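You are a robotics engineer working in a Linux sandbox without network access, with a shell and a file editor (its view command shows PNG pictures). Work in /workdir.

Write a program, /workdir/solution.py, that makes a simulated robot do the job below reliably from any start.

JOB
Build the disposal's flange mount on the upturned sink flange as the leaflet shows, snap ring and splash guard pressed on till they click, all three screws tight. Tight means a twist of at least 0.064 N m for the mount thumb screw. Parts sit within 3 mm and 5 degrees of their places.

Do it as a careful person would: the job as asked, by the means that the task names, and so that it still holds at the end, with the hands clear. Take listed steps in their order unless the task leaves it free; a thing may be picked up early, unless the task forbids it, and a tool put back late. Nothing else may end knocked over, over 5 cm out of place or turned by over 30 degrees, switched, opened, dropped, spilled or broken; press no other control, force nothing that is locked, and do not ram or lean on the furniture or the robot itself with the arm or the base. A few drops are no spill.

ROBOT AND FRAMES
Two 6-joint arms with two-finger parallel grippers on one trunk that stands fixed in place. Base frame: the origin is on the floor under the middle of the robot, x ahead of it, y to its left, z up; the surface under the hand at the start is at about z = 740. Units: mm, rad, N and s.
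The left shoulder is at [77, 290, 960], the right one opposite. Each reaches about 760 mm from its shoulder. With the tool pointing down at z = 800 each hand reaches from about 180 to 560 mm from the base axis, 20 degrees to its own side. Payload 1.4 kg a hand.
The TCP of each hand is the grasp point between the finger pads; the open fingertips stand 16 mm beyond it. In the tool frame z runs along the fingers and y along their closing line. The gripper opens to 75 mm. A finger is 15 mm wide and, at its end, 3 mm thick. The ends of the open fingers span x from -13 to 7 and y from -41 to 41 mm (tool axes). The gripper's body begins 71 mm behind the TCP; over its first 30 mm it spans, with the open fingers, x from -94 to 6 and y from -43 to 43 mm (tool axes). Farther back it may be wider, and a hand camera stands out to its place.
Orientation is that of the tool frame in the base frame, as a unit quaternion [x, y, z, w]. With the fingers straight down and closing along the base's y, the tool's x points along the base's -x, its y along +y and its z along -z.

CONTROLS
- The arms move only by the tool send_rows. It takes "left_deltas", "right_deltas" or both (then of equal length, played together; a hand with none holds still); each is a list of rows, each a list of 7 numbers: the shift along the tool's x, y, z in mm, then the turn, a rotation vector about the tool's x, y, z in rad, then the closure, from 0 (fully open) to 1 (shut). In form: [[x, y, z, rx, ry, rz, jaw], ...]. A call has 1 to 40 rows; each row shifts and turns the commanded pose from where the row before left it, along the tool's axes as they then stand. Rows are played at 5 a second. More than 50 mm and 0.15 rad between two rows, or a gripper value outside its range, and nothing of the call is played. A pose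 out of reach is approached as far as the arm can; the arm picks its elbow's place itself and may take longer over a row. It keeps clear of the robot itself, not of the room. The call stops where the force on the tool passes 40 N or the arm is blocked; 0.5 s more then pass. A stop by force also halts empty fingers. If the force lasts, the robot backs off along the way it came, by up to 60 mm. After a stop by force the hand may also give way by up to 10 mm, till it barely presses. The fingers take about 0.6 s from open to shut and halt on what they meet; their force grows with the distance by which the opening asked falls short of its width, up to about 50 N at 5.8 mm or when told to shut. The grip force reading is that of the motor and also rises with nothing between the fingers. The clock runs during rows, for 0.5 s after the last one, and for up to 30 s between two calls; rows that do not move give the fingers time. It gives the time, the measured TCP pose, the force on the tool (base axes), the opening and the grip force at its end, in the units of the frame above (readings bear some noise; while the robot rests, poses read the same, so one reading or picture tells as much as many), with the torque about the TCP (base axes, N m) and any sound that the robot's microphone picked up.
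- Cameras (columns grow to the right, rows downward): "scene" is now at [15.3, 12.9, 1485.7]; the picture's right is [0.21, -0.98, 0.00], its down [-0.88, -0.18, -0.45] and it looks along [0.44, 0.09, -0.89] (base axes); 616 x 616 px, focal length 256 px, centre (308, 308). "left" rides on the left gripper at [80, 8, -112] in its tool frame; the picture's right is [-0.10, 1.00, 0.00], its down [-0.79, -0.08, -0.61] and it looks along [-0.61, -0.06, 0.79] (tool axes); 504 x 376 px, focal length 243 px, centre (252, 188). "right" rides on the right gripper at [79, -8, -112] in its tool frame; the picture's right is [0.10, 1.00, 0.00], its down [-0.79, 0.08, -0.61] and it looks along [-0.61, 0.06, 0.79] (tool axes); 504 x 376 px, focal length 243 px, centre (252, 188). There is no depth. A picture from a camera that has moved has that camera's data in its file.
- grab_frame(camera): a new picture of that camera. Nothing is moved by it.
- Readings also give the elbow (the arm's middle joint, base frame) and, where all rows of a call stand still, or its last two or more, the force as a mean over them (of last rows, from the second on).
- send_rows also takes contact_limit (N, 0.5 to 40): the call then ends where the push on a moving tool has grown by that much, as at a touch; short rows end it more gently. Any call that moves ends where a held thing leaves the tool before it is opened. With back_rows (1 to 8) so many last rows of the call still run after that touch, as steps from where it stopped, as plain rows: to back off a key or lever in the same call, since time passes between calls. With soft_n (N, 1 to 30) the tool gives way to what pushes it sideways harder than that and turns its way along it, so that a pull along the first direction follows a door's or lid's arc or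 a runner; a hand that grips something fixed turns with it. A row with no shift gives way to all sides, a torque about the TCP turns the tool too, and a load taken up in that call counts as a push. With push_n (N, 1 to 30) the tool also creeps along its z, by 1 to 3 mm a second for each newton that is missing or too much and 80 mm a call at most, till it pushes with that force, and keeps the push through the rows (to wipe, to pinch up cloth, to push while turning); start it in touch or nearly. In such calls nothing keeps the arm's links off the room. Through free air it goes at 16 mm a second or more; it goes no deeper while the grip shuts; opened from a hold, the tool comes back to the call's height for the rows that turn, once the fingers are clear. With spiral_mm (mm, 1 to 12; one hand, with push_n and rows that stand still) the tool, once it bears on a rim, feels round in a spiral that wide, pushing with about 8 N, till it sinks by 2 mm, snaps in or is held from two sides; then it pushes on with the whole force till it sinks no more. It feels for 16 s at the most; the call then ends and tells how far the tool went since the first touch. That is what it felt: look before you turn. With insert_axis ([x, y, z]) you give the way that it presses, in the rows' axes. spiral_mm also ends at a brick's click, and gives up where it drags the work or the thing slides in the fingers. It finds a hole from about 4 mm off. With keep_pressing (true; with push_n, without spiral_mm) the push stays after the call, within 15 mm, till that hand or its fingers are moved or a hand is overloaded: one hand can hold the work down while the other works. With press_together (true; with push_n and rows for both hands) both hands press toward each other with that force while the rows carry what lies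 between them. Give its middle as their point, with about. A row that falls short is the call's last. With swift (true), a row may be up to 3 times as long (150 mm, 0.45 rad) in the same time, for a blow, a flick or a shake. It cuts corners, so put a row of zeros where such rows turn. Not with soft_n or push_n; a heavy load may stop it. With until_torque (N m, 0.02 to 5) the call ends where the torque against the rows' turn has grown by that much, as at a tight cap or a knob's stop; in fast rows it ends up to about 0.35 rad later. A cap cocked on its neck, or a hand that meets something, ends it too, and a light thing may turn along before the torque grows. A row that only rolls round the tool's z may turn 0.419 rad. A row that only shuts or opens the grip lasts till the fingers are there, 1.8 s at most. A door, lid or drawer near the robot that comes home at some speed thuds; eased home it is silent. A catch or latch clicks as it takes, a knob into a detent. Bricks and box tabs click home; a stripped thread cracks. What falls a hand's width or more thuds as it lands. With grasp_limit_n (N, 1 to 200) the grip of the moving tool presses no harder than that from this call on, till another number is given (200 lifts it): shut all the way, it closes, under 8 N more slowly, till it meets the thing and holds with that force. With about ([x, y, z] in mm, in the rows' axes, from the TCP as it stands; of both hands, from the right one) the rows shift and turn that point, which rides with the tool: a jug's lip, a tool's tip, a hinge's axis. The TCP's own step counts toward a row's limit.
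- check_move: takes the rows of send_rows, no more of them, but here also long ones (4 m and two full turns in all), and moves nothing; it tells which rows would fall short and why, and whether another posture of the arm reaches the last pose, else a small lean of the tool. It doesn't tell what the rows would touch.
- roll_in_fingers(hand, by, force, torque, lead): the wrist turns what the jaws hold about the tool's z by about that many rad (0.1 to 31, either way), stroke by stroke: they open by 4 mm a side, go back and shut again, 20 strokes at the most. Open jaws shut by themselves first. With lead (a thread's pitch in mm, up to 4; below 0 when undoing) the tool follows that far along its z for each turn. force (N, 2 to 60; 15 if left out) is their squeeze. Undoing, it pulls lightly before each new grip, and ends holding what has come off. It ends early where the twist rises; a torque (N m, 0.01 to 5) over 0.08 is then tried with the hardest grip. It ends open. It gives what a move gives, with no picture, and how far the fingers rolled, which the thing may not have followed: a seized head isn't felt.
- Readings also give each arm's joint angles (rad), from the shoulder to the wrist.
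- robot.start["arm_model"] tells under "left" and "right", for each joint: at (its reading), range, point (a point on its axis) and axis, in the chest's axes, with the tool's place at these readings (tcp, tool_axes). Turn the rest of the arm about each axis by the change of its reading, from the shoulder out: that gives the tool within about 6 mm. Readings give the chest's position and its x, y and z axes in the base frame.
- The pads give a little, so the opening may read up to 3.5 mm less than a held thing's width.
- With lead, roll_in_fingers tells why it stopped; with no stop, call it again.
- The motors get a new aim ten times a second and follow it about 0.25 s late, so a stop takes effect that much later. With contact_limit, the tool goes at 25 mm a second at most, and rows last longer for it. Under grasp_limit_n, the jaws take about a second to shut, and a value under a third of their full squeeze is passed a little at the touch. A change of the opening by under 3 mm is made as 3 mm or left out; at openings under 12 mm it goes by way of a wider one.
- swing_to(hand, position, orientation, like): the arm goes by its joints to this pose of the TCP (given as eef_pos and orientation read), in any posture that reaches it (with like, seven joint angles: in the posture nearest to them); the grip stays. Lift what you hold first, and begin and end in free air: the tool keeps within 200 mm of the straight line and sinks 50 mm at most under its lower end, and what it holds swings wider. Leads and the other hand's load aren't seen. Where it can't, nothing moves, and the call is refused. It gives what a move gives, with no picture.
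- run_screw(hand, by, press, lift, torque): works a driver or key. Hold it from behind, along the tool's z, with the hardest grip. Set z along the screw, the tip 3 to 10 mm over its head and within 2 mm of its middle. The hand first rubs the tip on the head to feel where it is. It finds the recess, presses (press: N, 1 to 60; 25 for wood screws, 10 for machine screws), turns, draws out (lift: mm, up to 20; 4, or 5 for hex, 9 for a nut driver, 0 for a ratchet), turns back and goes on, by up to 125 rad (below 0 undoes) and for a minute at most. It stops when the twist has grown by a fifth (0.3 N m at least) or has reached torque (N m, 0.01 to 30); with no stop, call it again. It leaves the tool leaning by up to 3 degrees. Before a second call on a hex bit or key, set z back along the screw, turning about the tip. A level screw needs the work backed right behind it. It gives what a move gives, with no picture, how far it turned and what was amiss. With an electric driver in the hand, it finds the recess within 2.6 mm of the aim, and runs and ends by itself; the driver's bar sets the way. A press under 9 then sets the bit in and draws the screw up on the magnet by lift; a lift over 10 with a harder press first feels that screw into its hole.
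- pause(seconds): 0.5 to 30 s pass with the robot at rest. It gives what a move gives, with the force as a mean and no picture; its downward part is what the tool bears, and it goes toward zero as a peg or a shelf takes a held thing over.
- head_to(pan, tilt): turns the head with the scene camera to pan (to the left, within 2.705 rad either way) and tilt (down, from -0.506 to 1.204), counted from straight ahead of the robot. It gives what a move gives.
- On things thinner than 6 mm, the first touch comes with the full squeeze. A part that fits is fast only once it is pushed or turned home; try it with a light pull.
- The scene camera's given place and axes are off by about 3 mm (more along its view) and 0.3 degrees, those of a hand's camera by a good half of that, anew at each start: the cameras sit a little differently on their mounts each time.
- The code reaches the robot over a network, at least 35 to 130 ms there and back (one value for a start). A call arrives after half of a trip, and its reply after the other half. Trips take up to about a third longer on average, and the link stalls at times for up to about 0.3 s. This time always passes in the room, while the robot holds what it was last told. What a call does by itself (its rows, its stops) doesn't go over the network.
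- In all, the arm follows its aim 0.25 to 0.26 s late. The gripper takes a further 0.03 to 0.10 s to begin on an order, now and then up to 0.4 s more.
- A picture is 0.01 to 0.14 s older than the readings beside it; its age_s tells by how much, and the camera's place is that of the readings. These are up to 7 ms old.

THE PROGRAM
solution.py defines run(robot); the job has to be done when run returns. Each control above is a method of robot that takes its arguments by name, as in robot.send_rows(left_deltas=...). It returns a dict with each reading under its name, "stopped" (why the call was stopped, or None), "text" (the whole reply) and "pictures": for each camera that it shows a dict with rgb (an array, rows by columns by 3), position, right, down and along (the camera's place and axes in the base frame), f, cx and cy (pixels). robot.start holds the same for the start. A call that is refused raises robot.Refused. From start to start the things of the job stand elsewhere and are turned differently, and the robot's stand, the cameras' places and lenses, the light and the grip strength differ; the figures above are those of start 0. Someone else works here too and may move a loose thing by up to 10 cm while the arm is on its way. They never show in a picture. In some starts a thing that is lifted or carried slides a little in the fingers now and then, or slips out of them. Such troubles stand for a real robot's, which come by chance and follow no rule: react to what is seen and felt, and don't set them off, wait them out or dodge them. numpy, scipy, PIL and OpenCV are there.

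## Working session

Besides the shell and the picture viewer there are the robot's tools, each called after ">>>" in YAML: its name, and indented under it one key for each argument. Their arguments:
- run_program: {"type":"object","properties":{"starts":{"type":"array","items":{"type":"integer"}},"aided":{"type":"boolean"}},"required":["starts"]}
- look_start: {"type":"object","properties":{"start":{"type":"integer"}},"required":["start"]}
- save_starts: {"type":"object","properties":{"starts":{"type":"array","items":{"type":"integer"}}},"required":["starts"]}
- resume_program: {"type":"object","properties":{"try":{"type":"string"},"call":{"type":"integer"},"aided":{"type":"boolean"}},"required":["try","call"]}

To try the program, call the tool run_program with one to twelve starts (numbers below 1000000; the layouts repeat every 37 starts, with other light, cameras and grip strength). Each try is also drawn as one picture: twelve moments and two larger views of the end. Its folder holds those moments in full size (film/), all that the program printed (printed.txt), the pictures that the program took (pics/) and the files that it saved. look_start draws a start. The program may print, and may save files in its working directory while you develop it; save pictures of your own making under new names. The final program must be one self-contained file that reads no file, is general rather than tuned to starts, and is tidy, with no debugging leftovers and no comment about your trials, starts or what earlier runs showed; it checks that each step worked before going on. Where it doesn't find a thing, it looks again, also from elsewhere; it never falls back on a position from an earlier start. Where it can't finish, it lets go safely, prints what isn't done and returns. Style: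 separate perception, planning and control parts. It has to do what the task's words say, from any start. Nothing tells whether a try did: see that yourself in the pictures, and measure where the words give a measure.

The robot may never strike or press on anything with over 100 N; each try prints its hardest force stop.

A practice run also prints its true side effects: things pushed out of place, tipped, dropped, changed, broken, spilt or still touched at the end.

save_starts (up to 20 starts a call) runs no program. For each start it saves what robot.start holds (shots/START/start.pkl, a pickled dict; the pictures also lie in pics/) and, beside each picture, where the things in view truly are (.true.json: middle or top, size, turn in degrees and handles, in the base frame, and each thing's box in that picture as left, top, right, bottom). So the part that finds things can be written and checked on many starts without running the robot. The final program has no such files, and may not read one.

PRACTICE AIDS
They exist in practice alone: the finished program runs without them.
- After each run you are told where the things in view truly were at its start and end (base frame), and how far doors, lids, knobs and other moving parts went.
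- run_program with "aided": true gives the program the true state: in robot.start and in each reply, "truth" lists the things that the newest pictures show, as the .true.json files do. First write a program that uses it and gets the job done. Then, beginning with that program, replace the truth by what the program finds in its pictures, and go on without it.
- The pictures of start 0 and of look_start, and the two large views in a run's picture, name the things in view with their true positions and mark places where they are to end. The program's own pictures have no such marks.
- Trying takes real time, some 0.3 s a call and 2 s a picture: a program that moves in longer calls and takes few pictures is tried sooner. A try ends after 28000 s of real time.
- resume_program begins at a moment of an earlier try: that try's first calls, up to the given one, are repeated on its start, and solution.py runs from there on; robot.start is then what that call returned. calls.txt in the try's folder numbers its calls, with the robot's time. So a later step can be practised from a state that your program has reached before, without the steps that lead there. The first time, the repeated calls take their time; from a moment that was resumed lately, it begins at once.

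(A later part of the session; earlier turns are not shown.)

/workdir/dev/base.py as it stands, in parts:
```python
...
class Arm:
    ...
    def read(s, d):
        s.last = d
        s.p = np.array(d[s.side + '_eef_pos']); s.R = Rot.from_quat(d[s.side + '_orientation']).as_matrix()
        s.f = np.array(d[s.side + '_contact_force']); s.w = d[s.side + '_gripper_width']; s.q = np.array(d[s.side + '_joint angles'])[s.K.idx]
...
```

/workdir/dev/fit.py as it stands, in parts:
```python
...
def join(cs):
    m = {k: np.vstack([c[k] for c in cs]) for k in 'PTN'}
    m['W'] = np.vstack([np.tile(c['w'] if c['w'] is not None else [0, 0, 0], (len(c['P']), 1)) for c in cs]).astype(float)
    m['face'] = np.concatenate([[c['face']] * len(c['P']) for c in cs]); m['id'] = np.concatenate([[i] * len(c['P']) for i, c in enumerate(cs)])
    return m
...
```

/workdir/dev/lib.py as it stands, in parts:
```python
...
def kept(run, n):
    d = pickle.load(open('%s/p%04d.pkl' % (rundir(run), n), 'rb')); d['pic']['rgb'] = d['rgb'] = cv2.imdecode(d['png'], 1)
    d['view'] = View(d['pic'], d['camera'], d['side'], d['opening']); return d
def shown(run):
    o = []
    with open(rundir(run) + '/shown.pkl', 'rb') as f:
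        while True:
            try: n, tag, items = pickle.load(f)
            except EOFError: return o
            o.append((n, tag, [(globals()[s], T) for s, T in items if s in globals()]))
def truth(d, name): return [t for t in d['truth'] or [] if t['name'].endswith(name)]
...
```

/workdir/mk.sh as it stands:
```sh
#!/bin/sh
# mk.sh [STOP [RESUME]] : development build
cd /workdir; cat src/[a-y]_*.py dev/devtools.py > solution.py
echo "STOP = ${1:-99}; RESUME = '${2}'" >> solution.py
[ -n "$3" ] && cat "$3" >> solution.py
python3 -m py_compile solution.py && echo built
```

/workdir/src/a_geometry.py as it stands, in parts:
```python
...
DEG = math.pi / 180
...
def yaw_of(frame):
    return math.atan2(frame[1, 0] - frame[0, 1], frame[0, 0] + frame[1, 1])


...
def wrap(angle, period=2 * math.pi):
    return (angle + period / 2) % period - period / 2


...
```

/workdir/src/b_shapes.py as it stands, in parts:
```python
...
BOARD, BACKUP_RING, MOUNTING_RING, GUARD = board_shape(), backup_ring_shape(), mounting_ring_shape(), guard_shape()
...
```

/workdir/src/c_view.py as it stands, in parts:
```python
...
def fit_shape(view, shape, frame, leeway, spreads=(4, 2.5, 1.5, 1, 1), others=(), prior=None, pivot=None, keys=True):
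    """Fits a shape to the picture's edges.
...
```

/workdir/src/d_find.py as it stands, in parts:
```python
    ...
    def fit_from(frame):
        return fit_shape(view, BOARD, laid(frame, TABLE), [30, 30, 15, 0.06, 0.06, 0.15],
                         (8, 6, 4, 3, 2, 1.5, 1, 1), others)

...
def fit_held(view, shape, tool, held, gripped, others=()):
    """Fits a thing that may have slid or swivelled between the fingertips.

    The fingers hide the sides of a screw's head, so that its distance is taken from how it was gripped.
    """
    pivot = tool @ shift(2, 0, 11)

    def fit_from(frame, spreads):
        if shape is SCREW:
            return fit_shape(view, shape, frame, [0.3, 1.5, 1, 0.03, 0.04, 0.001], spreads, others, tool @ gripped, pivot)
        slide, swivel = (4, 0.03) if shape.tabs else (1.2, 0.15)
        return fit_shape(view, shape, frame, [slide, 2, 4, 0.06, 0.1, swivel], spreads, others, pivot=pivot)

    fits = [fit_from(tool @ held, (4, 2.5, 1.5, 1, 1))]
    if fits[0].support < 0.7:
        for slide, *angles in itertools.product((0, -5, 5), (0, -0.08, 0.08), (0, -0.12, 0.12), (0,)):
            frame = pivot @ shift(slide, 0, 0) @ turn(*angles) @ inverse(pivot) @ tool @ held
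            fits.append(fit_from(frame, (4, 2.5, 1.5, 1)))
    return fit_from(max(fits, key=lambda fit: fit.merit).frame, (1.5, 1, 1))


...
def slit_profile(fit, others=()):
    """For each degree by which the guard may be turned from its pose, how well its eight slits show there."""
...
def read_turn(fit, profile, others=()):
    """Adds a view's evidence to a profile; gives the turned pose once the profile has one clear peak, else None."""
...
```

```bash
cd /workdir; for s in 1 4 6 7; do echo == $s; sed -n '/CHECKPOINT put on the splash/,$p' runs/044_start$s/out.txt | grep -E "found splash|profile|refit|held|goal|mounted|plan|over" | cut -c1-190; done
```

```text
== 1
 822       found splash guard sup 0.92 merit 0.92 [582.1 -309.2 742.5 | yaw -0.0 tilt 0.2,0.1] TRUE (579 -297 744 y-85 t0)
 822       profile 4 peak 0.72 rival 0.06
 822    plan right 1.2 [29.3 20.4 29.9 | yaw -60.0 tilt -13.0,22.5] turned False
 826       refit splash guard sup 0.92 first 0.92 share 1.00 [581.6 -309.0 742.6 | yaw 4.0 tilt -0.0,0.0] TRUE (579 -297 744 y-85 t0)
 828       refit splash guard sup 0.89 first 0.89 share 0.96 [581.5 -309.0 743.1 | yaw 4.0 tilt -0.0,0.1] TRUE (579 -297 744 y-85 t0)
 831       refit splash guard sup 0.84 first 0.84 share 0.89 [581.6 -309.1 743.2 | yaw 4.0 tilt -0.1,0.1] TRUE (579 -297 744 y-85 t0)
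 835       held splash guard open 4.5 sup 0.81 slid [-4.32  0.47 -2.18  3.62  0.57 -0.26] 
 835    goal 135.0 0.0
 839       held splash guard open 4.5 sup 0.78 slid [-4.24  0.61 -2.08  3.32  0.54 -0.08] TRUE (-2 2 100 y52 t0)
 848       held splash guard open 4.2 sup 0.72 slid [-4.05  0.79 -2.03  3.06  0.46  0.3 ] TRUE (-1 -1 78 y52 t1)
 848    over [-0.1 1.0 76.1 | yaw -0.3 tilt -0.5,-0.0] f [ 1.  -0.7  0.2]
 857       held splash guard open 4.2 sup 0.74 slid [-4.01  0.87 -1.83  2.82  0.37  0.44] TRUE (0 -1 80 y52 t1)
 857    over [0.2 0.3 78.4 | yaw -0.0 tilt -0.4,-0.2] f [-0.4 -1.4 -0.7]
 859       held splash guard open 4.2 sup 0.82 slid [-3.73  1.1  -2.24  3.    0.41  0.82] TRUE (0 0 68 y52 t0)
 859    over [0.0 0.9 67.5 | yaw -0.5 tilt 0.0,0.1] f [-1.2 -1.5  0.5]
 863       mounted splash guard sup 0.82 share 0.92 [-0.3 -0.6 66.0 | yaw 135.0 tilt -0.2,0.1] TRUE (0 -1 68 y52 t0)
 898       mounted splash guard sup 0.77 share 0.86 [-0.3 0.1 65.5 | yaw 135.0 tilt 0.2,-0.1] TRUE (0 0 66 y52 t0)
== 4
 722       found splash guard sup 0.91 merit 0.91 [406.5 -313.7 742.3 | yaw 0.0 tilt -0.2,-0.1] TRUE (412 -313 744 y-93 t0)
 722       profile 43 peak 0.33 rival 0.06
 722    plan right 0.2907660294582489 [35.6 -0.4 29.7 | yaw 90.0 tilt -0.0,-9.9] turned False
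 726       refit splash guard sup 0.83 first 0.83 share 1.00 [405.2 -313.2 742.2 | yaw -2.0 tilt 0.1,-0.3] TRUE (412 -313 744 y-93 t0)
 728       refit splash guard sup 0.80 first 0.80 share 0.91 [405.0 -312.7 742.4 | yaw -2.0 tilt -0.0,-0.1] TRUE (412 -313 744 y-93 t0)
 733       refit splash guard sup 0.75 first 0.75 share 0.84 [405.0 -313.4 742.3 | yaw -2.0 tilt -0.0,-0.1] TRUE (412 -313 744 y-93 t0)
 737       held splash guard open 4.1 sup 0.89 slid [-6.09  0.37  0.35 -1.54 -0.23  2.3 ] 
 737    goal 180.0 0.3054597591978494
 741       held splash guard open 4.1 sup 0.80 slid [-6.07  0.33  0.41 -1.5  -0.33  2.21] TRUE (1 1 108 y83 t0)
 744       held splash guard open 4.1 sup 0.74 slid [-5.95  0.26  0.19 -1.51 -0.26  2.08] TRUE (-1 -0 80 y83 t1)
 744    over [0.6 0.4 79.1 | yaw 0.2 tilt 0.0,0.3] f [ 0.9  0.6 -0.1]
 746       held splash guard open 4.1 sup 0.83 slid [-5.91  0.24  0.16 -1.58 -0.24  2.04] TRUE (1 1 70 y83 t0)
 746    over [-0.4 -0.1 67.9 | yaw -0.1 tilt 0.5,-0.3] f [ 0.1 -0.8  0.8]
 750       mounted splash guard sup 0.74 share 0.83 [0.1 -0.1 65.9 | yaw -180.0 tilt -0.3,0.5] TRUE (0 0 68 y83 t0)
 776       mounted splash guard sup 0.79 share 0.90 [0.2 0.3 65.4 | yaw -180.0 tilt -0.3,0.0] TRUE (0 0 66 y83 t0)
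== 6
 799       found splash guard sup 0.91 merit 0.91 [457.6 -302.4 741.8 | yaw 0.0 tilt 0.0,-0.2] TRUE (459 -289 744 y-91 t0)
 799       profile 43 peak 0.38 rival 0.07
 799    plan right 0.4396986395364716 [34.3 9.6 29.7 | yaw -75.0 tilt -2.6,9.6] turned False
 803       refit splash guard sup 0.89 first 0.89 share 1.00 [457.2 -303.2 741.7 | yaw -2.0 tilt -0.2,0.2] TRUE (459 -289 744 y-91 t0)
 805       refit splash guard sup 0.89 first 0.89 share 0.92 [456.9 -303.7 741.8 | yaw -2.0 tilt -0.2,0.2] TRUE (459 -289 744 y-91 t0)
 812       refit splash guard sup 0.89 first 0.89 share 0.83 [456.8 -303.1 741.9 | yaw -2.0 tilt -0.2,0.0] TRUE (459 -289 744 y-91 t0)
 816       held splash guard open 4.0 sup 0.87 slid [-3.25  0.82 -0.69  0.44  1.46 -5.53] 
 816    goal 270.0 0.25854075934876186
 820       held splash guard open 4.0 sup 0.66 slid [-3.12  0.94 -0.34 -0.01  1.6  -5.41] TRUE (-1 -3 104 y-179 t1)
 829       held splash guard open 4.0 sup 0.70 slid [-2.94  1.14 -0.48 -0.29  1.68 -5.16] TRUE (0 -1 78 y-179 t0)
 829    over [1.4 -0.7 77.2 | yaw -0.1 tilt -0.5,-0.4] f [-1.9 -1.5  0.3]
 832       held splash guard open 4.0 sup 0.70 slid [-2.92  1.17 -0.48  1.02  1.65  1.84] TRUE (1 0 78 y-179 t0)
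 832    over [0.3 -1.6 76.7 | yaw -7.3 tilt -0.2,-0.2] f [0.8 0.6 0.3]
 841       held splash guard open 4.0 sup 0.70 slid [-2.91  1.15 -0.34  0.95  1.74  1.82] TRUE (2 -1 80 y-172 t0)
 841    over [0.4 -0.7 77.7 | yaw 0.2 tilt 0.1,-0.2] f [0.1 1.4 0.3]
 843       held splash guard open 4.0 sup 0.74 slid [-2.76  1.26 -0.6   0.95  1.75  2.04] TRUE (0 0 70 y-172 t1)
 843    over [0.4 -0.0 68.9 | yaw 0.1 tilt -0.2,0.6] f [-1.  -0.7  0. ]
 847       mounted splash guard sup 0.73 share 0.85 [-0.3 0.5 65.5 | yaw -90.0 tilt 0.0,0.2] TRUE (0 0 68 y-172 t0)
 871       mounted splash guard sup 0.75 share 0.86 [-0.2 0.1 65.1 | yaw -90.0 tilt -0.1,-0.1] TRUE (0 0 66 y-172 t0)
== 7
 816       found splash guard sup 0.87 merit 0.87 [421.2 -322.7 742.1 | yaw 0.0 tilt -0.6,-0.2] TRUE (417 -321 744 y-89 t0)
 816       profile 2 peak 0.23 rival 0.08
 818       found splash guard sup 0.83 merit 0.83 [420.1 -321.2 741.6 | yaw 0.0 tilt -0.3,-0.6] TRUE (417 -321 744 y-89 t0)
 818       profile 2 peak 0.51 rival 0.14
 818    plan right 0.0 [34.6 8.2 29.5 | yaw -75.0 tilt -0.0,0.0] turned False
 822       refit splash guard sup 0.82 first 0.82 share 0.93 [419.0 -324.4 741.3 | yaw 2.0 tilt -0.2,0.9] TRUE (417 -321 744 y-89 t0)
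 824       refit splash guard sup 0.86 first 0.86 share 0.87 [418.3 -324.1 741.6 | yaw 2.0 tilt -0.3,0.7] TRUE (417 -321 744 y-89 t0)
 827       refit splash guard sup 0.86 first 0.86 share 0.82 [417.6 -324.0 742.3 | yaw 2.0 tilt -0.1,0.3] TRUE (417 -321 744 y-89 t0)
 830       refit splash guard sup 0.87 first 0.87 share 0.82 [418.0 -324.1 742.2 | yaw 2.0 tilt -0.1,0.3] TRUE (417 -321 744 y-89 t0)
 834       held splash guard open 4.1 sup 0.86 slid [-3.69 -0.73 -0.6   1.14  0.94 -6.18] 
 834    goal 270.0 0.007040784483478557
 838       held splash guard open 4.0 sup 0.69 slid [-3.55 -0.56 -0.34  0.66  1.03 -6.01] TRUE (-0 -1 106 y180 t1)
 847       held splash guard open 4.0 sup 0.68 slid [-3.43 -0.4  -0.33  0.35  1.16 -5.87] TRUE (1 -1 80 y179 t1)
 847    over [0.2 -0.6 78.4 | yaw -0.2 tilt -0.1,-0.0] f [ 1.3 -0.6  0.2]
 849       held splash guard open 4.0 sup 0.76 slid [-3.1  -0.23 -0.63  0.3   1.44 -5.52] TRUE (0 0 70 y180 t1)
 849    over [-0.4 -0.6 69.4 | yaw -0.4 tilt 0.1,-0.4] f [0.7 0.1 0.9]
 853       mounted splash guard sup 0.67 share 0.80 [-1.0 1.1 64.6 | yaw -90.0 tilt -0.2,-0.1] TRUE (0 0 68 y180 t0)
 886       mounted splash guard sup 0.78 share 0.91 [-0.4 -0.4 65.7 | yaw -90.0 tilt 0.4,-0.1] TRUE (0 0 66 y180 t0)
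```

```bash
cd /workdir; cat > dev/t.py <<'E'
exec(open('/workdir/dev/lib.py').read())
for s in (1,2,3,4,6,7,8,9,31):
    run='044_start%d'%s; S=shown(run); board=None; o=[]
    for n,tag,items in S:
        if tag in('board','track'): board=items[0][1]
        if tag in ('held','mounted') and items[0][0] is GUARD:
            d=kept(run,n); t=truth(d,'splash guard'); f=truth(d,'flange')
            fit=fit_shape(d['view'],GUARD,items[0][1],[.1,.1,.1,.001,.001,.001],(1,))
            p=slit_profile(fit,[(BOARD,board)]); pk=p.argmax(); rival=p[np.abs(wrap(np.arange(360)-pk,45))>11].max()
            err=wrap((t[0]['yaw']-f[0]['yaw'])-(yaw_of(fit.frame)-yaw_of(board))/DEG,45) if t and f else np.nan
            o.append('%s %d: true %.0f read %d (%.2f/%.2f)'%(tag[0],n,err,wrap(pk,45),p[pk],rival))
    print(s,' | '.join(o))
E
python3 dev/t.py; grep -h -A1 "gripped" runs/044_start*/out.txt | grep held | awk '{print $3,$4,$10,$11,$12,$13,$14,$15,$16}' | sort | head -90
```

```text
1 h 835: true 6 read 5 (0.55/0.07) | h 839: true 6 read 6 (0.38/0.06) | h 848: true 7 read 6 (0.34/0.04) | h 857: true 7 read 6 (0.34/0.05) | h 859: true 8 read 6 (0.37/0.04) | m 863: true 7 read 6 (1.02/0.07) | m 898: true 7 read 7 (1.33/0.10)
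2 h 837: true 1 read 0 (1.08/0.05) | h 842: true 1 read 0 (1.32/0.20) | h 851: true -0 read -1 (0.62/0.11) | h 853: true -0 read -1 (0.57/0.09) | m 857: true 0 read -1 (0.83/0.08) | m 882: true -1 read -1 (0.94/0.09)
3 h 782: true -0 read 0 (1.12/0.07) | h 786: true -0 read 0 (1.85/0.08) | h 795: true 0 read 0 (1.08/0.07) | h 797: true -0 read 0 (1.05/0.09) | m 801: true 0 read 0 (1.09/0.07) | m 830: true 0 read 0 (0.83/0.11)
4 h 737: true -7 read -6 (1.20/0.05) | h 741: true -7 read -6 (1.15/0.06) | h 744: true -7 read -7 (0.69/0.05) | h 746: true -7 read -7 (0.79/0.04) | m 750: true -7 read -7 (0.96/0.05) | m 776: true -7 read -7 (1.93/0.10)
6 h 816: true 0 read 0 (1.40/0.05) | h 820: true 1 read 0 (1.77/0.09) | h 829: true 1 read 0 (0.61/0.07) | h 832: true 8 read 7 (0.66/0.08) | h 841: true 8 read 7 (0.62/0.08) | h 843: true 8 read 7 (0.63/0.08) | m 847: true 8 read 7 (1.14/0.06) | m 871: true 8 read 7 (0.69/0.07)
7 h 834: true -0 read -1 (0.82/0.09) | h 838: true 0 read -1 (1.28/0.20) | h 847: true -1 read -1 (0.66/0.13) | h 849: true 0 read -1 (0.72/0.13) | m 853: true -0 read -1 (0.81/0.10) | m 886: true -0 read -1 (1.29/0.11)
8 h 845: true -1 read -1 (1.15/0.10) | h 849: true -0 read -1 (1.37/0.12) | h 858: true 0 read 0 (0.52/0.13) | h 867: true -0 read 0 (0.49/0.09) | h 876: true 0 read 0 (0.51/0.11) | h 878: true -0 read 0 (0.54/0.12) | m 882: true -0 read 0 (1.27/0.11) | m 908: true -0 read 0 (1.31/0.06)
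9 h 770: true 1 read 0 (1.49/0.08) | h 774: true 1 read 0 (1.65/0.13) | h 783: true 0 read -1 (0.62/0.08) | h 785: true 0 read -1 (0.72/0.09) | m 789: true -0 read 0 (1.52/0.10) | m 825: true -0 read 0 (1.62/0.07)
31 h 931: true -1 read 0 (0.78/0.05) | h 935: true -0 read 0 (1.08/0.09) | h 944: true -1 read 0 (0.46/0.07) | h 951: true 0 read -1 (0.44/0.07) | h 953: true -0 read -1 (0.42/0.07) | h 963: true -0 read -1 (0.42/0.07) | h 966: true -0 read -1 (0.42/0.09) | h 968: true -0 read -1 (0.43/0.09) | m 972: true -1 read 0 (0.85/0.08) | m 1006: true -0 read 0 (1.32/0.06)
backup ring [ 0.05 -1.31 1.88 1.29 -0.35 -0.1
backup ring [-2.03 0.02 -0.12 0.5 -0.14 -1.7 ]
backup ring [-3.72 1.11 -0.58 -0.28 -0.13 3.17] 
backup ring [-4.85 -0.19 -1.43 -0.25 -0.17 -0.14] 
backup ring [-5.17 -0.64 0.35 0.22 -0.07 0.15] 
backup ring [-5.97 -0.59 -0.47 0.46 0.1 0.85] 
backup ring [-7.51 -0.7 -0.02 0.19 -0.38 2.07] 
backup ring [-7.98 -0.54 -1.49 -0. -0.39 -2.47] 
backup ring [-8.81 0.93 -2.02 -0.52 0.36 -3.26] 
fiber gasket [ 0.02 -0.61 -0.37 0.76 1.04 -0.43]
fiber gasket [ 0.29 0.29 -1.74 -0.54 -0.09 -0.42]
fiber gasket [ 0.48 -0.68 -0.61 -1.3 -0.36 -2.03]
fiber gasket [ 0.61 -0.19 -2.02 0.72 -0.11 0.45]
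fiber gasket [ 0.7 -0.74 0.5 0.55 -0.04 -0.27]
fiber gasket [ 0.72 -0.07 1.18 0.13 0.49 0.99]
fiber gasket [-0.02 -0.62 -1.02 -0.44 0.35 -0.04] 
fiber gasket [-0.06 -0.3 -1.78 0.53 0.6 -0.18] 
fiber gasket [-0.09 0.61 -2.33 0.51 0.97 1.27] 
fiber gasket [-0.18 -0.37 -2.38 -0.41 0.34 -0.12] 
fiber gasket [-0.24 0.64 -1.51 -0.41 0.63 -0.44] 
fiber gasket [-0.5 -0.25 -0.94 1.13 0.1 0.07] 
fiber gasket [-0.72 0.31 1.6 -0.19 1.33 -0.6 ]
mounting ring [-1.74 0.32 -0.63 -0.21 0.23 -2.05] 
mounting ring [-2.46 0.31 -0.09 0.57 0.34 3.11] 
mounting ring [-2.51 -0.2 1.32 1.02 -0.11 3.42] 
mounting ring [-2.64 -0.06 0.52 -0.04 -0.14 2.85] 
mounting ring [-3.09 -0.42 0.68 -0.51 -0.2 3.45] 
mounting ring [-3.1 -0.42 0.61 -0.59 -0.46 -3.54] 
mounting ring [-3.23 0.77 -0.01 0.2 0.25 3.89] 
mounting ring [-3.27 -0.22 -0.27 0.65 0.32 -2.82] 
mounting ring [-3.36 0.19 0.4 -1.16 -0.26 -3.48] 
send_rows {}] hand): the held thing left the tool;
snap ring [ 0.25 -0.61 -1.49 0.55 0.22 0.13]
snap ring [ 0.53 0.6 -0.39 -0.7 -0.51 -0.01]
snap ring [ 0.55 -0.08 0.02 -0.2 -0.33 0.1
snap ring [ 0.72 0.67 -0.15 -0.4 0.62 0.3
snap ring [ 2.39 -0.81 -0.64 0.19 -0.63 -0.2
snap ring [ 4.02 0.41 0.39 0.02 -0.55 0.62]
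snap ring [-0.05 -0.42 -0.68 -0.98 -0.13 -0.47] 
snap ring [-0.23 0.71 -0.81 0.08 0.22 -0. ]
snap ring [-0.39 1.77 -0.81 0.26 0.31 0.23] 
snap ring [-0.53 0.73 -0.36 -0.1 0.12 0.3 ]
snap ring [-0.69 1.55 0.39 -0.83 -0.73 0.05] 
snap ring [-1.22 0.29 -1.54 0.25 -0.27 -0.15] 
snap ring [-1.48 -0.34 0.11 0.14 -0.57 -0.17] 
snap ring [-2.28 2.52 2.75 -2.59 0.87 -0.43] 
snap ring [-2.41 0.83 -1.47 -0.15 -0.47 -0.35] 
snap ring [-2.58 0.29 0.41 -1.87 -0.42 2.75] 
splash guard [-1.7 0.05 0.44 -1.35 0.18 -2.56] 
splash guard [-3.25 0.82 -0.69 0.44 1.46 -5.53] 
splash guard [-3.69 -0.73 -0.6 1.14 0.94 -6.18] 
splash guard [-3.83 0.02 -0.38 1. 0.78 -6.25] 
splash guard [-3.91 -0.88 0.12 -0.39 -0.2 -5.88] 
splash guard [-4.32 0.47 -2.18 3.62 0.57 -0.26] 
splash guard [-4.76 -0.3 -1.45 0.59 0.36 -7.25] 
splash guard [-5.43 0.32 0.05 0.42 0.19 -8.39] 
splash guard [-6.09 0.37 0.35 -1.54 -0.23 2.3 ]
thumb screw [ 0.02 0.3 -0.43 -0.29 0.15 -0.
thumb screw [ 0.07 0.69 -0.24 -0.49 0.21 0.
thumb screw [-0.01 0.28 0.01 -0.63 0.05 -0. ]
thumb screw [-0.08 0.46 0.06 -0.28 -0.06 -0. ]
thumb screw [-0.1 1.27 -0.11 -0.65 -0.08 -0. ]
thumb screw [-0.15 0.36 -0.47 -0.52 -0.08 -0. ]
thumb screw [-0.16 0.36 -0.34 -0.12 -0.09 -0. ]
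thumb screw [-0.18 0.58 -0.18 -0.3 -0.15 -0. ]
thumb screw [-0.2 0.97 -0.3 -0.74 -0.15 -0. ]
thumb screw [-0.25 1.03 -0.48 -0.96 -0.15 -0. ]
thumb screw [-0.29 -0.09 -0.46 -0.29 -0.2 0. ]
thumb screw [-0.29 -0.36 -0.06 -0.69 -0.27 0. ]
thumb screw [-0.37 -0.05 -0.65 -1.07 -0.27 0. ]
thumb screw [-0.39 -1.21 -0.51 -0.28 -0.31 0. ]
thumb screw [-0.4 0.62 -0.56 -0.56 -0.31 0. ]
thumb screw [-0.43 -0.7 -0.08 -0.12 -0.44 0. ]
thumb screw [-0.44 0.33 -0.32 -0.3 -0.42 0. ]
thumb screw [-0.48 -0.61 -0.32 -0.88 -0.45 0. ]
thumb screw [-0.49 0.26 -0.98 -0.46 -0.33 0. ]
thumb screw [-0.53 1.16 -0.24 -0.87 -0.53 0. ]
thumb screw [-0.56 -0.09 -0.34 -0.58 -0.55 0. ]
thumb screw [-0.56 -0.74 -0.2 0. -0.58 0. ]
thumb screw [-0.76 0.27 -0.88 0.13 -0.68 -0. ]
thumb screw [-0.76 0.93 -0.06 0.02 -0.88 -0. ]
thumb screw [-0.8 1.28 -0. -0.74 -0.93 0. ]
thumb screw [-0.86 -0.11 -0.16 -0.03 -0.94 0. ]
thumb screw [-1.21 -0.48 -0.78 0.06 -1.34 0. ]
```

```bash
cd /workdir; cat > dev/ed.py <<'E'
def sub(f,a,b,n=1):
    f='/workdir/src/'+f if not f.startswith(('/','src','dev')) else f
    s=open(f).read(); assert s.count(a)>=1,(f,a); assert n==0 or s.count(a)==n,(f,a,s.count(a)); open(f,'w').write(s.replace(a,b))
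def between(f,a,b,new):
    f='/workdir/src/'+f; s=open(f).read(); i=s.index(a); j=s.index(b,i) if b else len(s); open(f,'w').write(s[:i]+new+s[j:])
E
python3 - <<'E'
exec(open('dev/ed.py').read())
sub('d_find.py','''    return fit_from(max(fits, key=lambda fit: fit.merit).frame, (1.5, 1, 1))
''','''    best = fit_from(max(fits, key=lambda fit: fit.merit).frame, (1.5, 1, 1))
    turned = read_turn(best, np.zeros(360), others) if shape is GUARD else None
    if turned is not None:
        best.frame = turned
    return best
''')
E
./mk.sh
```

```text
built
```

>>> run_program:
  starts: [1,13,31,5,20,10,11,12,14,15,16,18]
  aided: true

```text
start 1: the program ran to its end; ended at 1619 s after 1045 calls; force stops 0; side effects: none; picture: runs/046_start1/film.png
truly, at the start (base frame, mm): upturned sink flange middle [487.0, 87.0, 777.0], turned -18.0 degrees; fiber gasket middle [428.0, 448.0, 760.0], turned 65.0 degrees; backup ring middle [593.0, 361.0, 750.0], turned -93.0 degrees; mounting ring middle [619.0, -180.0, 752.0], turned -85.0 degrees; snap ring middle [381.0, -192.0, 759.0], turned 139.0 degrees; mount thumb screw middle [415.0, -312.0, 773.0], turned -85.0 degrees; mount thumb screw middle [465.0, -308.0, 773.0], turned -85.0 degrees; mount thumb screw middle [515.0, -304.0, 773.0], turned -85.0 degrees; splash guard middle [579.0, -297.0, 754.0], turned -85.0 degrees; mounting ring tray middle [534.0, -227.0, 751.0], turned -85.0 degrees; backup ring tray middle [518.0, 365.0, 746.0], turned -93.0 degrees
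truly, at the end (base frame, mm): upturned sink flange middle [465.0, 97.0, 777.0], turned -17.0 degrees; fiber gasket middle [474.0, 94.0, 782.0], turned -17.0 degrees; backup ring middle [466.0, 97.0, 783.0], turned 172.0 degrees; mounting ring middle [459.0, 96.0, 788.0], turned 104.0 degrees; snap ring middle [466.0, 97.0, 804.0], turned -18.0 degrees; mount thumb screw middle [505.0, 57.0, 807.0], turned 142.0 degrees; mount thumb screw middle [481.0, 153.0, 807.0], turned -140.0 degrees; mount thumb screw middle [410.0, 84.0, 807.0], turned -21.0 degrees; splash guard middle [465.0, 97.0, 817.0], turned 28.0 degrees; backup ring tray middle [518.0, 365.0, 746.0], turned -93.0 degrees; mounting ring tray middle [534.0, -227.0, 751.0], turned -85.0 degrees

start 13: the program ran to its end; ended at 1699 s after 1050 calls; force stops 0; side effects: none; picture: runs/046_start13/film.png
truly, at the start (base frame, mm): upturned sink flange middle [526.0, 33.0, 777.0], turned -86.0 degrees; fiber gasket middle [413.0, 302.0, 760.0], turned -79.0 degrees; backup ring middle [613.0, 328.0, 750.0], turned -134.0 degrees; mounting ring middle [629.0, -228.0, 752.0], turned -93.0 degrees; snap ring middle [497.0, -171.0, 759.0], turned 153.0 degrees; mount thumb screw middle [411.0, -333.0, 773.0], turned -93.0 degrees; mount thumb screw middle [461.0, -336.0, 773.0], turned -93.0 degrees; mount thumb screw middle [511.0, -338.0, 773.0], turned -93.0 degrees; splash guard middle [576.0, -339.0, 754.0], turned -93.0 degrees; mounting ring tray middle [539.0, -264.0, 751.0], turned -93.0 degrees
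truly, at the end (base frame, mm): upturned sink flange middle [461.0, 54.0, 777.0], turned -87.0 degrees; fiber gasket middle [461.0, 46.0, 782.0], turned -89.0 degrees; backup ring middle [461.0, 54.0, 783.0], turned 175.0 degrees; mounting ring middle [457.0, 59.0, 788.0], turned 34.0 degrees; snap ring middle [461.0, 54.0, 804.0], turned -87.0 degrees; mount thumb screw middle [517.0, 58.0, 807.0], turned 156.0 degrees; mount thumb screw middle [428.0, 101.0, 807.0], turned -36.0 degrees; mount thumb screw middle [436.0, 2.0, 807.0], turned 78.0 degrees; splash guard middle [461.0, 54.0, 817.0], turned 3.0 degrees; backup ring tray middle [530.0, 312.0, 746.0], turned -93.0 degrees; mounting ring tray middle [539.0, -264.0, 751.0], turned -93.0 degrees

start 31: the program ran to its end; ended at 1705 s after 1092 calls; force stops 0; side effects: none; picture: runs/046_start31/film.png
truly, at the start (base frame, mm): upturned sink flange middle [465.0, 90.0, 777.0], turned 100.0 degrees; fiber gasket middle [329.0, 430.0, 759.0], turned 24.0 degrees; backup ring middle [513.0, 349.0, 750.0], turned -91.0 degrees; mounting ring middle [516.0, -153.0, 752.0], turned -17.0 degrees; snap ring middle [269.0, -140.0, 758.0], turned 171.0 degrees; mount thumb screw middle [303.0, -303.0, 773.0], turned -85.0 degrees; mount thumb screw middle [353.0, -299.0, 773.0], turned -85.0 degrees; mount thumb screw middle [403.0, -294.0, 773.0], turned -85.0 degrees; splash guard middle [467.0, -287.0, 754.0], turned -85.0 degrees; mounting ring tray middle [421.0, -218.0, 751.0], turned -85.0 degrees; backup ring tray middle [438.0, 350.0, 746.0], turned -91.0 degrees; flange mount leaflet middle [765.0, -156.0, 873.0], turned -103.0 degrees
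truly, at the end (base frame, mm): upturned sink flange middle [414.0, 98.0, 777.0], turned 101.0 degrees; fiber gasket middle [412.0, 106.0, 782.0], turned 101.0 degrees; backup ring middle [415.0, 97.0, 783.0], turned -134.0 degrees; mounting ring middle [419.0, 92.0, 788.0], turned -140.0 degrees; snap ring middle [414.0, 98.0, 804.0], turned 100.0 degrees; mount thumb screw middle [451.0, 53.0, 807.0], turned -164.0 degrees; mount thumb screw middle [434.0, 151.0, 807.0], turned -104.0 degrees; mount thumb screw middle [358.0, 87.0, 807.0], turned 39.0 degrees; splash guard middle [414.0, 98.0, 817.0], turned 57.0 degrees; backup ring tray middle [438.0, 350.0, 746.0], turned -91.0 degrees; mounting ring tray middle [421.0, -218.0, 751.0], turned -85.0 degrees

start 5: the program ran to its end; ended at 1571 s after 1055 calls; force stops 0; side effects: none; picture: runs/046_start5/film.png
truly, at the start (base frame, mm): upturned sink flange middle [489.0, -24.0, 777.0], turned -83.0 degrees; fiber gasket middle [387.0, 193.0, 759.0], turned -73.0 degrees; backup ring middle [585.0, 311.0, 750.0], turned 108.0 degrees; mounting ring middle [578.0, -277.0, 752.0], turned -95.0 degrees; snap ring middle [332.0, -276.0, 759.0], turned 143.0 degrees; mount thumb screw middle [356.0, -373.0, 773.0], turned -95.0 degrees; mount thumb screw middle [405.0, -377.0, 773.0], turned -95.0 degrees; mount thumb screw middle [455.0, -381.0, 773.0], turned -95.0 degrees; splash guard middle [520.0, -385.0, 754.0], turned -95.0 degrees; mounting ring tray middle [487.0, -309.0, 751.0], turned -95.0 degrees; backup ring tray middle [528.0, 267.0, 746.0], turned -85.0 degrees
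truly, at the end (base frame, mm): upturned sink flange middle [411.0, -52.0, 777.0], turned -83.0 degrees; fiber gasket middle [412.0, -59.0, 782.0], turned -83.0 degrees; backup ring middle [411.0, -51.0, 783.0], turned 52.0 degrees; mounting ring middle [407.0, -57.0, 788.0], turned 157.0 degrees; snap ring middle [411.0, -52.0, 804.0], turned -83.0 degrees; mount thumb screw middle [376.0, -5.0, 807.0], turned 165.0 degrees; mount thumb screw middle [467.0, -44.0, 807.0], turned 6.0 degrees; mount thumb screw middle [388.0, -103.0, 807.0], turned 64.0 degrees; splash guard middle [411.0, -52.0, 817.0], turned -39.0 degrees; mounting ring tray middle [487.0, -309.0, 751.0], turned -95.0 degrees; backup ring tray middle [528.0, 267.0, 746.0], turned -85.0 degrees

start 20: the program ran to its end; ended at 1529 s after 959 calls; force stops 0; side effects: none; picture: runs/046_start20/film.png
truly, at the start (base frame, mm): upturned sink flange middle [387.0, 75.0, 777.0], turned -6.0 degrees; fiber gasket middle [295.0, 429.0, 759.0], turned -77.0 degrees; backup ring middle [505.0, 353.0, 750.0], turned -97.0 degrees; mounting ring middle [495.0, -142.0, 752.0], turned -57.0 degrees; snap ring middle [345.0, -164.0, 758.0], turned 77.0 degrees; mount thumb screw middle [313.0, -272.0, 773.0], turned -93.0 degrees; mount thumb screw middle [363.0, -274.0, 773.0], turned -93.0 degrees; mount thumb screw middle [412.0, -276.0, 773.0], turned -93.0 degrees; splash guard middle [478.0, -277.0, 754.0], turned -93.0 degrees; mounting ring tray middle [441.0, -203.0, 751.0], turned -93.0 degrees; backup ring tray middle [430.0, 362.0, 746.0], turned -97.0 degrees
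truly, at the end (base frame, mm): upturned sink flange middle [387.0, 75.0, 777.0], turned -6.0 degrees; fiber gasket middle [396.0, 75.0, 782.0], turned -6.0 degrees; backup ring middle [388.0, 76.0, 783.0], turned -112.0 degrees; mounting ring middle [382.0, 72.0, 788.0], turned 113.0 degrees; snap ring middle [388.0, 75.0, 804.0], turned -6.0 degrees; mount thumb screw middle [434.0, 41.0, 807.0], turned 142.0 degrees; mount thumb screw middle [395.0, 132.0, 807.0], turned -144.0 degrees; mount thumb screw middle [336.0, 53.0, 807.0], turned -40.0 degrees; splash guard middle [387.0, 75.0, 817.0], turned 174.0 degrees; backup ring tray middle [430.0, 362.0, 746.0], turned -97.0 degrees; mounting ring tray middle [441.0, -203.0, 751.0], turned -93.0 degrees

start 10: the program ran to its end; ended at 1740 s after 1065 calls; force stops 0; side effects: none; picture: runs/046_start10/film.png
truly, at the start (base frame, mm): upturned sink flange middle [543.0, 88.0, 777.0], turned -104.0 degrees; fiber gasket middle [451.0, 363.0, 760.0], turned -31.0 degrees; backup ring middle [647.0, 368.0, 750.0], turned 152.0 degrees; mounting ring middle [612.0, -190.0, 752.0], turned -93.0 degrees; snap ring middle [367.0, -123.0, 756.0], turned -175.0 degrees; mount thumb screw middle [392.0, -293.0, 773.0], turned -93.0 degrees; mount thumb screw middle [442.0, -296.0, 773.0], turned -93.0 degrees; mount thumb screw middle [492.0, -299.0, 773.0], turned -93.0 degrees; splash guard middle [557.0, -301.0, 754.0], turned -93.0 degrees; mounting ring tray middle [521.0, -225.0, 751.0], turned -93.0 degrees; backup ring tray middle [557.0, 353.0, 746.0], turned -89.0 degrees
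truly, at the end (base frame, mm): upturned sink flange middle [466.0, 86.0, 777.0], turned -107.0 degrees; fiber gasket middle [465.0, 78.0, 782.0], turned -107.0 degrees; backup ring middle [467.0, 86.0, 783.0], turned 61.0 degrees; mounting ring middle [464.0, 92.0, 788.0], turned 13.0 degrees; snap ring middle [466.0, 86.0, 804.0], turned -107.0 degrees; mount thumb screw middle [520.0, 69.0, 807.0], turned 151.0 degrees; mount thumb screw middle [453.0, 141.0, 807.0], turned -105.0 degrees; mount thumb screw middle [424.0, 47.0, 807.0], turned 1.0 degrees; splash guard middle [466.0, 86.0, 817.0], turned 29.0 degrees; mounting ring tray middle [521.0, -225.0, 751.0], turned -93.0 degrees; backup ring tray middle [557.0, 353.0, 746.0], turned -89.0 degrees

start 11: the program ran to its end; ended at 1692 s after 1031 calls; force stops 0; side effects: none; picture: runs/046_start11/film.png
truly, at the start (base frame, mm): upturned sink flange middle [419.0, 36.0, 777.0], turned 177.0 degrees; fiber gasket middle [366.0, 274.0, 760.0], turned -134.0 degrees; backup ring middle [578.0, 341.0, 750.0], turned -179.0 degrees; mounting ring middle [576.0, -241.0, 752.0], turned -92.0 degrees; snap ring middle [416.0, -177.0, 759.0], turned -113.0 degrees; mount thumb screw middle [359.0, -350.0, 773.0], turned -92.0 degrees; mount thumb screw middle [409.0, -352.0, 773.0], turned -92.0 degrees; mount thumb screw middle [459.0, -353.0, 773.0], turned -92.0 degrees; splash guard middle [524.0, -353.0, 754.0], turned -92.0 degrees; mounting ring tray middle [486.0, -279.0, 751.0], turned -92.0 degrees; backup ring tray middle [485.0, 308.0, 746.0], turned -97.0 degrees
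truly, at the end (base frame, mm): upturned sink flange middle [420.0, 36.0, 777.0], turned 177.0 degrees; fiber gasket middle [412.0, 36.0, 782.0], turned 178.0 degrees; backup ring middle [420.0, 36.0, 783.0], turned 111.0 degrees; mounting ring middle [415.0, 40.0, 788.0], turned 57.0 degrees; snap ring middle [419.0, 36.0, 804.0], turned 178.0 degrees; mount thumb screw middle [471.0, 62.0, 807.0], turned 163.0 degrees; mount thumb screw middle [418.0, -21.0, 807.0], turned 71.0 degrees; mount thumb screw middle [373.0, 67.0, 807.0], turned -19.0 degrees; splash guard middle [420.0, 36.0, 817.0], turned -3.0 degrees; backup ring tray middle [485.0, 308.0, 746.0], turned -97.0 degrees; mounting ring tray middle [486.0, -279.0, 751.0], turned -92.0 degrees

start 12: the program ran to its end; ended at 1553 s after 1014 calls; force stops 0; side effects: none; picture: runs/046_start12/film.png
truly, at the start (base frame, mm): upturned sink flange middle [465.0, 19.0, 777.0], turned -83.0 degrees; fiber gasket middle [341.0, 238.0, 760.0], turned -87.0 degrees; backup ring middle [519.0, 287.0, 750.0], turned -76.0 degrees; mounting ring middle [517.0, -249.0, 752.0], turned -90.0 degrees; snap ring middle [381.0, -235.0, 758.0], turned -20.0 degrees; mount thumb screw middle [303.0, -364.0, 773.0], turned -90.0 degrees; mount thumb screw middle [353.0, -364.0, 773.0], turned -90.0 degrees; mount thumb screw middle [403.0, -364.0, 773.0], turned -90.0 degrees; splash guard middle [468.0, -362.0, 754.0], turned -90.0 degrees; mounting ring tray middle [428.0, -289.0, 751.0], turned -90.0 degrees; backup ring tray middle [435.0, 318.0, 746.0], turned -92.0 degrees
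truly, at the end (base frame, mm): upturned sink flange middle [426.0, 44.0, 777.0], turned -81.0 degrees; fiber gasket middle [427.0, 35.0, 782.0], turned -82.0 degrees; backup ring middle [426.0, 43.0, 783.0], turned -68.0 degrees; mounting ring middle [421.0, 48.0, 788.0], turned 39.0 degrees; snap ring middle [426.0, 43.0, 804.0], turned -81.0 degrees; mount thumb screw middle [481.0, 51.0, 807.0], turned 176.0 degrees; mount thumb screw middle [389.0, 87.0, 807.0], turned -48.0 degrees; mount thumb screw middle [405.0, -11.0, 807.0], turned 71.0 degrees; splash guard middle [426.0, 44.0, 817.0], turned 99.0 degrees; mounting ring tray middle [428.0, -289.0, 751.0], turned -90.0 degrees; backup ring tray middle [435.0, 318.0, 746.0], turned -92.0 degrees

start 14: the program ran to its end; ended at 1715 s after 1030 calls; force stops 0; side effects: none; picture: runs/046_start14/film.png
truly, at the start (base frame, mm): upturned sink flange middle [484.0, 56.0, 777.0], turned -94.0 degrees; fiber gasket middle [360.0, 385.0, 760.0], turned -14.0 degrees; backup ring middle [557.0, 365.0, 750.0], turned -19.0 degrees; mounting ring middle [563.0, -219.0, 752.0], turned -92.0 degrees; snap ring middle [319.0, -140.0, 755.0], turned 151.0 degrees; mount thumb screw middle [345.0, -326.0, 773.0], turned -92.0 degrees; mount thumb screw middle [395.0, -328.0, 773.0], turned -92.0 degrees; mount thumb screw middle [445.0, -330.0, 773.0], turned -92.0 degrees; splash guard middle [510.0, -331.0, 754.0], turned -92.0 degrees; mounting ring tray middle [473.0, -256.0, 751.0], turned -92.0 degrees; backup ring tray middle [467.0, 317.0, 746.0], turned -85.0 degrees
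truly, at the end (base frame, mm): upturned sink flange middle [426.0, 54.0, 777.0], turned -94.0 degrees; fiber gasket middle [426.0, 46.0, 782.0], turned -93.0 degrees; backup ring middle [426.0, 54.0, 783.0], turned -43.0 degrees; mounting ring middle [421.0, 48.0, 788.0], turned 146.0 degrees; snap ring middle [426.0, 53.0, 804.0], turned -95.0 degrees; mount thumb screw middle [400.0, 105.0, 807.0], turned -112.0 degrees; mount thumb screw middle [482.0, 49.0, 807.0], turned 146.0 degrees; mount thumb screw middle [393.0, 6.0, 807.0], turned 72.0 degrees; splash guard middle [426.0, 54.0, 817.0], turned -4.0 degrees; backup ring tray middle [467.0, 317.0, 746.0], turned -85.0 degrees; mounting ring tray middle [473.0, -256.0, 751.0], turned -92.0 degrees

start 15: the program ran to its end; ended at 1578 s after 949 calls; force stops 0; side effects: none; picture: runs/046_start15/film.png
truly, at the start (base frame, mm): upturned sink flange middle [423.0, 87.0, 777.0], turned 92.0 degrees; fiber gasket middle [316.0, 293.0, 760.0], turned -36.0 degrees; backup ring middle [523.0, 362.0, 750.0], turned -89.0 degrees; mounting ring middle [512.0, -152.0, 752.0], turned -39.0 degrees; snap ring middle [280.0, -186.0, 758.0], turned 78.0 degrees; mount thumb screw middle [305.0, -280.0, 773.0], turned -95.0 degrees; mount thumb screw middle [355.0, -285.0, 773.0], turned -95.0 degrees; mount thumb screw middle [405.0, -290.0, 773.0], turned -95.0 degrees; splash guard middle [470.0, -294.0, 754.0], turned -95.0 degrees; mounting ring tray middle [437.0, -217.0, 751.0], turned -95.0 degrees; backup ring tray middle [448.0, 360.0, 746.0], turned -89.0 degrees
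truly, at the end (base frame, mm): upturned sink flange middle [423.0, 87.0, 777.0], turned 92.0 degrees; fiber gasket middle [423.0, 95.0, 782.0], turned 92.0 degrees; backup ring middle [424.0, 87.0, 783.0], turned -128.0 degrees; mounting ring middle [417.0, 88.0, 788.0], turned 91.0 degrees; snap ring middle [423.0, 88.0, 804.0], turned 92.0 degrees; mount thumb screw middle [453.0, 39.0, 807.0], turned -67.0 degrees; mount thumb screw middle [451.0, 138.0, 807.0], turned -123.0 degrees; mount thumb screw middle [366.0, 87.0, 807.0], turned -5.0 degrees; splash guard middle [423.0, 87.0, 817.0], turned -178.0 degrees; backup ring tray middle [448.0, 360.0, 746.0], turned -89.0 degrees; mounting ring tray middle [437.0, -217.0, 751.0], turned -95.0 degrees

start 16: the program ran to its end; ended at 412 s after 287 calls; force stops 0; side effects: none; picture: runs/046_start16/film.png
truly, at the start (base frame, mm): upturned sink flange middle [340.0, -23.0, 777.0], turned -170.0 degrees; fiber gasket middle [291.0, 198.0, 760.0], turned 67.0 degrees; backup ring middle [492.0, 268.0, 750.0], turned -85.0 degrees; mounting ring middle [464.0, -269.0, 752.0], turned -87.0 degrees; snap ring middle [220.0, -261.0, 759.0], turned 26.0 degrees; mount thumb screw middle [257.0, -394.0, 773.0], turned -87.0 degrees; mount thumb screw middle [306.0, -391.0, 773.0], turned -87.0 degrees; mount thumb screw middle [356.0, -389.0, 773.0], turned -87.0 degrees; splash guard middle [421.0, -384.0, 754.0], turned -87.0 degrees; mounting ring tray middle [378.0, -313.0, 751.0], turned -87.0 degrees; backup ring tray middle [417.0, 261.0, 746.0], turned -85.0 degrees; flange mount leaflet middle [726.0, -265.0, 873.0], turned -94.0 degrees
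truly, at the end (base frame, mm): upturned sink flange middle [340.0, -23.0, 777.0], turned -170.0 degrees; fiber gasket middle [332.0, -25.0, 782.0], turned -170.0 degrees; backup ring middle [340.0, -24.0, 783.0], turned 135.0 degrees; mounting ring middle [341.0, -31.0, 788.0], turned -171.0 degrees; snap ring middle [220.0, -261.0, 759.0], turned 26.0 degrees; mount thumb screw middle [257.0, -394.0, 773.0], turned -87.0 degrees; mount thumb screw middle [306.0, -391.0, 773.0], turned -87.0 degrees; mount thumb screw middle [356.0, -389.0, 773.0], turned -87.0 degrees; splash guard middle [421.0, -384.0, 754.0], turned -87.0 degrees; mounting ring tray middle [378.0, -313.0, 751.0], turned -87.0 degrees; backup ring tray middle [417.0, 261.0, 746.0], turned -85.0 degrees; flange mount leaflet middle [726.0, -265.0, 873.0], turned -94.0 degrees
Stopped: the right hand fell short. Not done: put on the snap ring; press the snap ring home; put in screw 1; tighten screw 1; put in screw 2; tighten screw 2; put in screw 3; tighten screw 3; set the mounting ring straight; put on the splash guard; press the splash guard home

start 18: the program ran to its end; ended at 1568 s after 987 calls; force stops 0; side effects: none; picture: runs/046_start18/film.png
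truly, at the start (base frame, mm): upturned sink flange middle [361.0, 96.0, 777.0], turned -100.0 degrees; fiber gasket middle [265.0, 358.0, 760.0], turned -164.0 degrees; backup ring middle [476.0, 364.0, 750.0], turned -73.0 degrees; mounting ring middle [475.0, -171.0, 752.0], turned -93.0 degrees; snap ring middle [319.0, -107.0, 759.0], turned 15.0 degrees; mount thumb screw middle [255.0, -275.0, 773.0], turned -93.0 degrees; mount thumb screw middle [305.0, -278.0, 773.0], turned -93.0 degrees; mount thumb screw middle [355.0, -280.0, 773.0], turned -93.0 degrees; splash guard middle [420.0, -282.0, 754.0], turned -93.0 degrees; mounting ring tray middle [384.0, -207.0, 751.0], turned -93.0 degrees; backup ring tray middle [394.0, 359.0, 746.0], turned -90.0 degrees
truly, at the end (base frame, mm): upturned sink flange middle [361.0, 96.0, 777.0], turned -100.0 degrees; fiber gasket middle [361.0, 88.0, 782.0], turned -100.0 degrees; backup ring middle [362.0, 96.0, 783.0], turned -169.0 degrees; mounting ring middle [358.0, 102.0, 788.0], turned 19.0 degrees; snap ring middle [361.0, 95.0, 804.0], turned -100.0 degrees; mount thumb screw middle [417.0, 85.0, 807.0], turned 122.0 degrees; mount thumb screw middle [342.0, 149.0, 807.0], turned -133.0 degrees; mount thumb screw middle [324.0, 52.0, 807.0], turned -12.0 degrees; splash guard middle [361.0, 96.0, 817.0], turned -9.0 degrees; backup ring tray middle [394.0, 358.0, 746.0], turned -90.0 degrees; mounting ring tray middle [384.0, -207.0, 751.0], turned -93.0 degrees
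```

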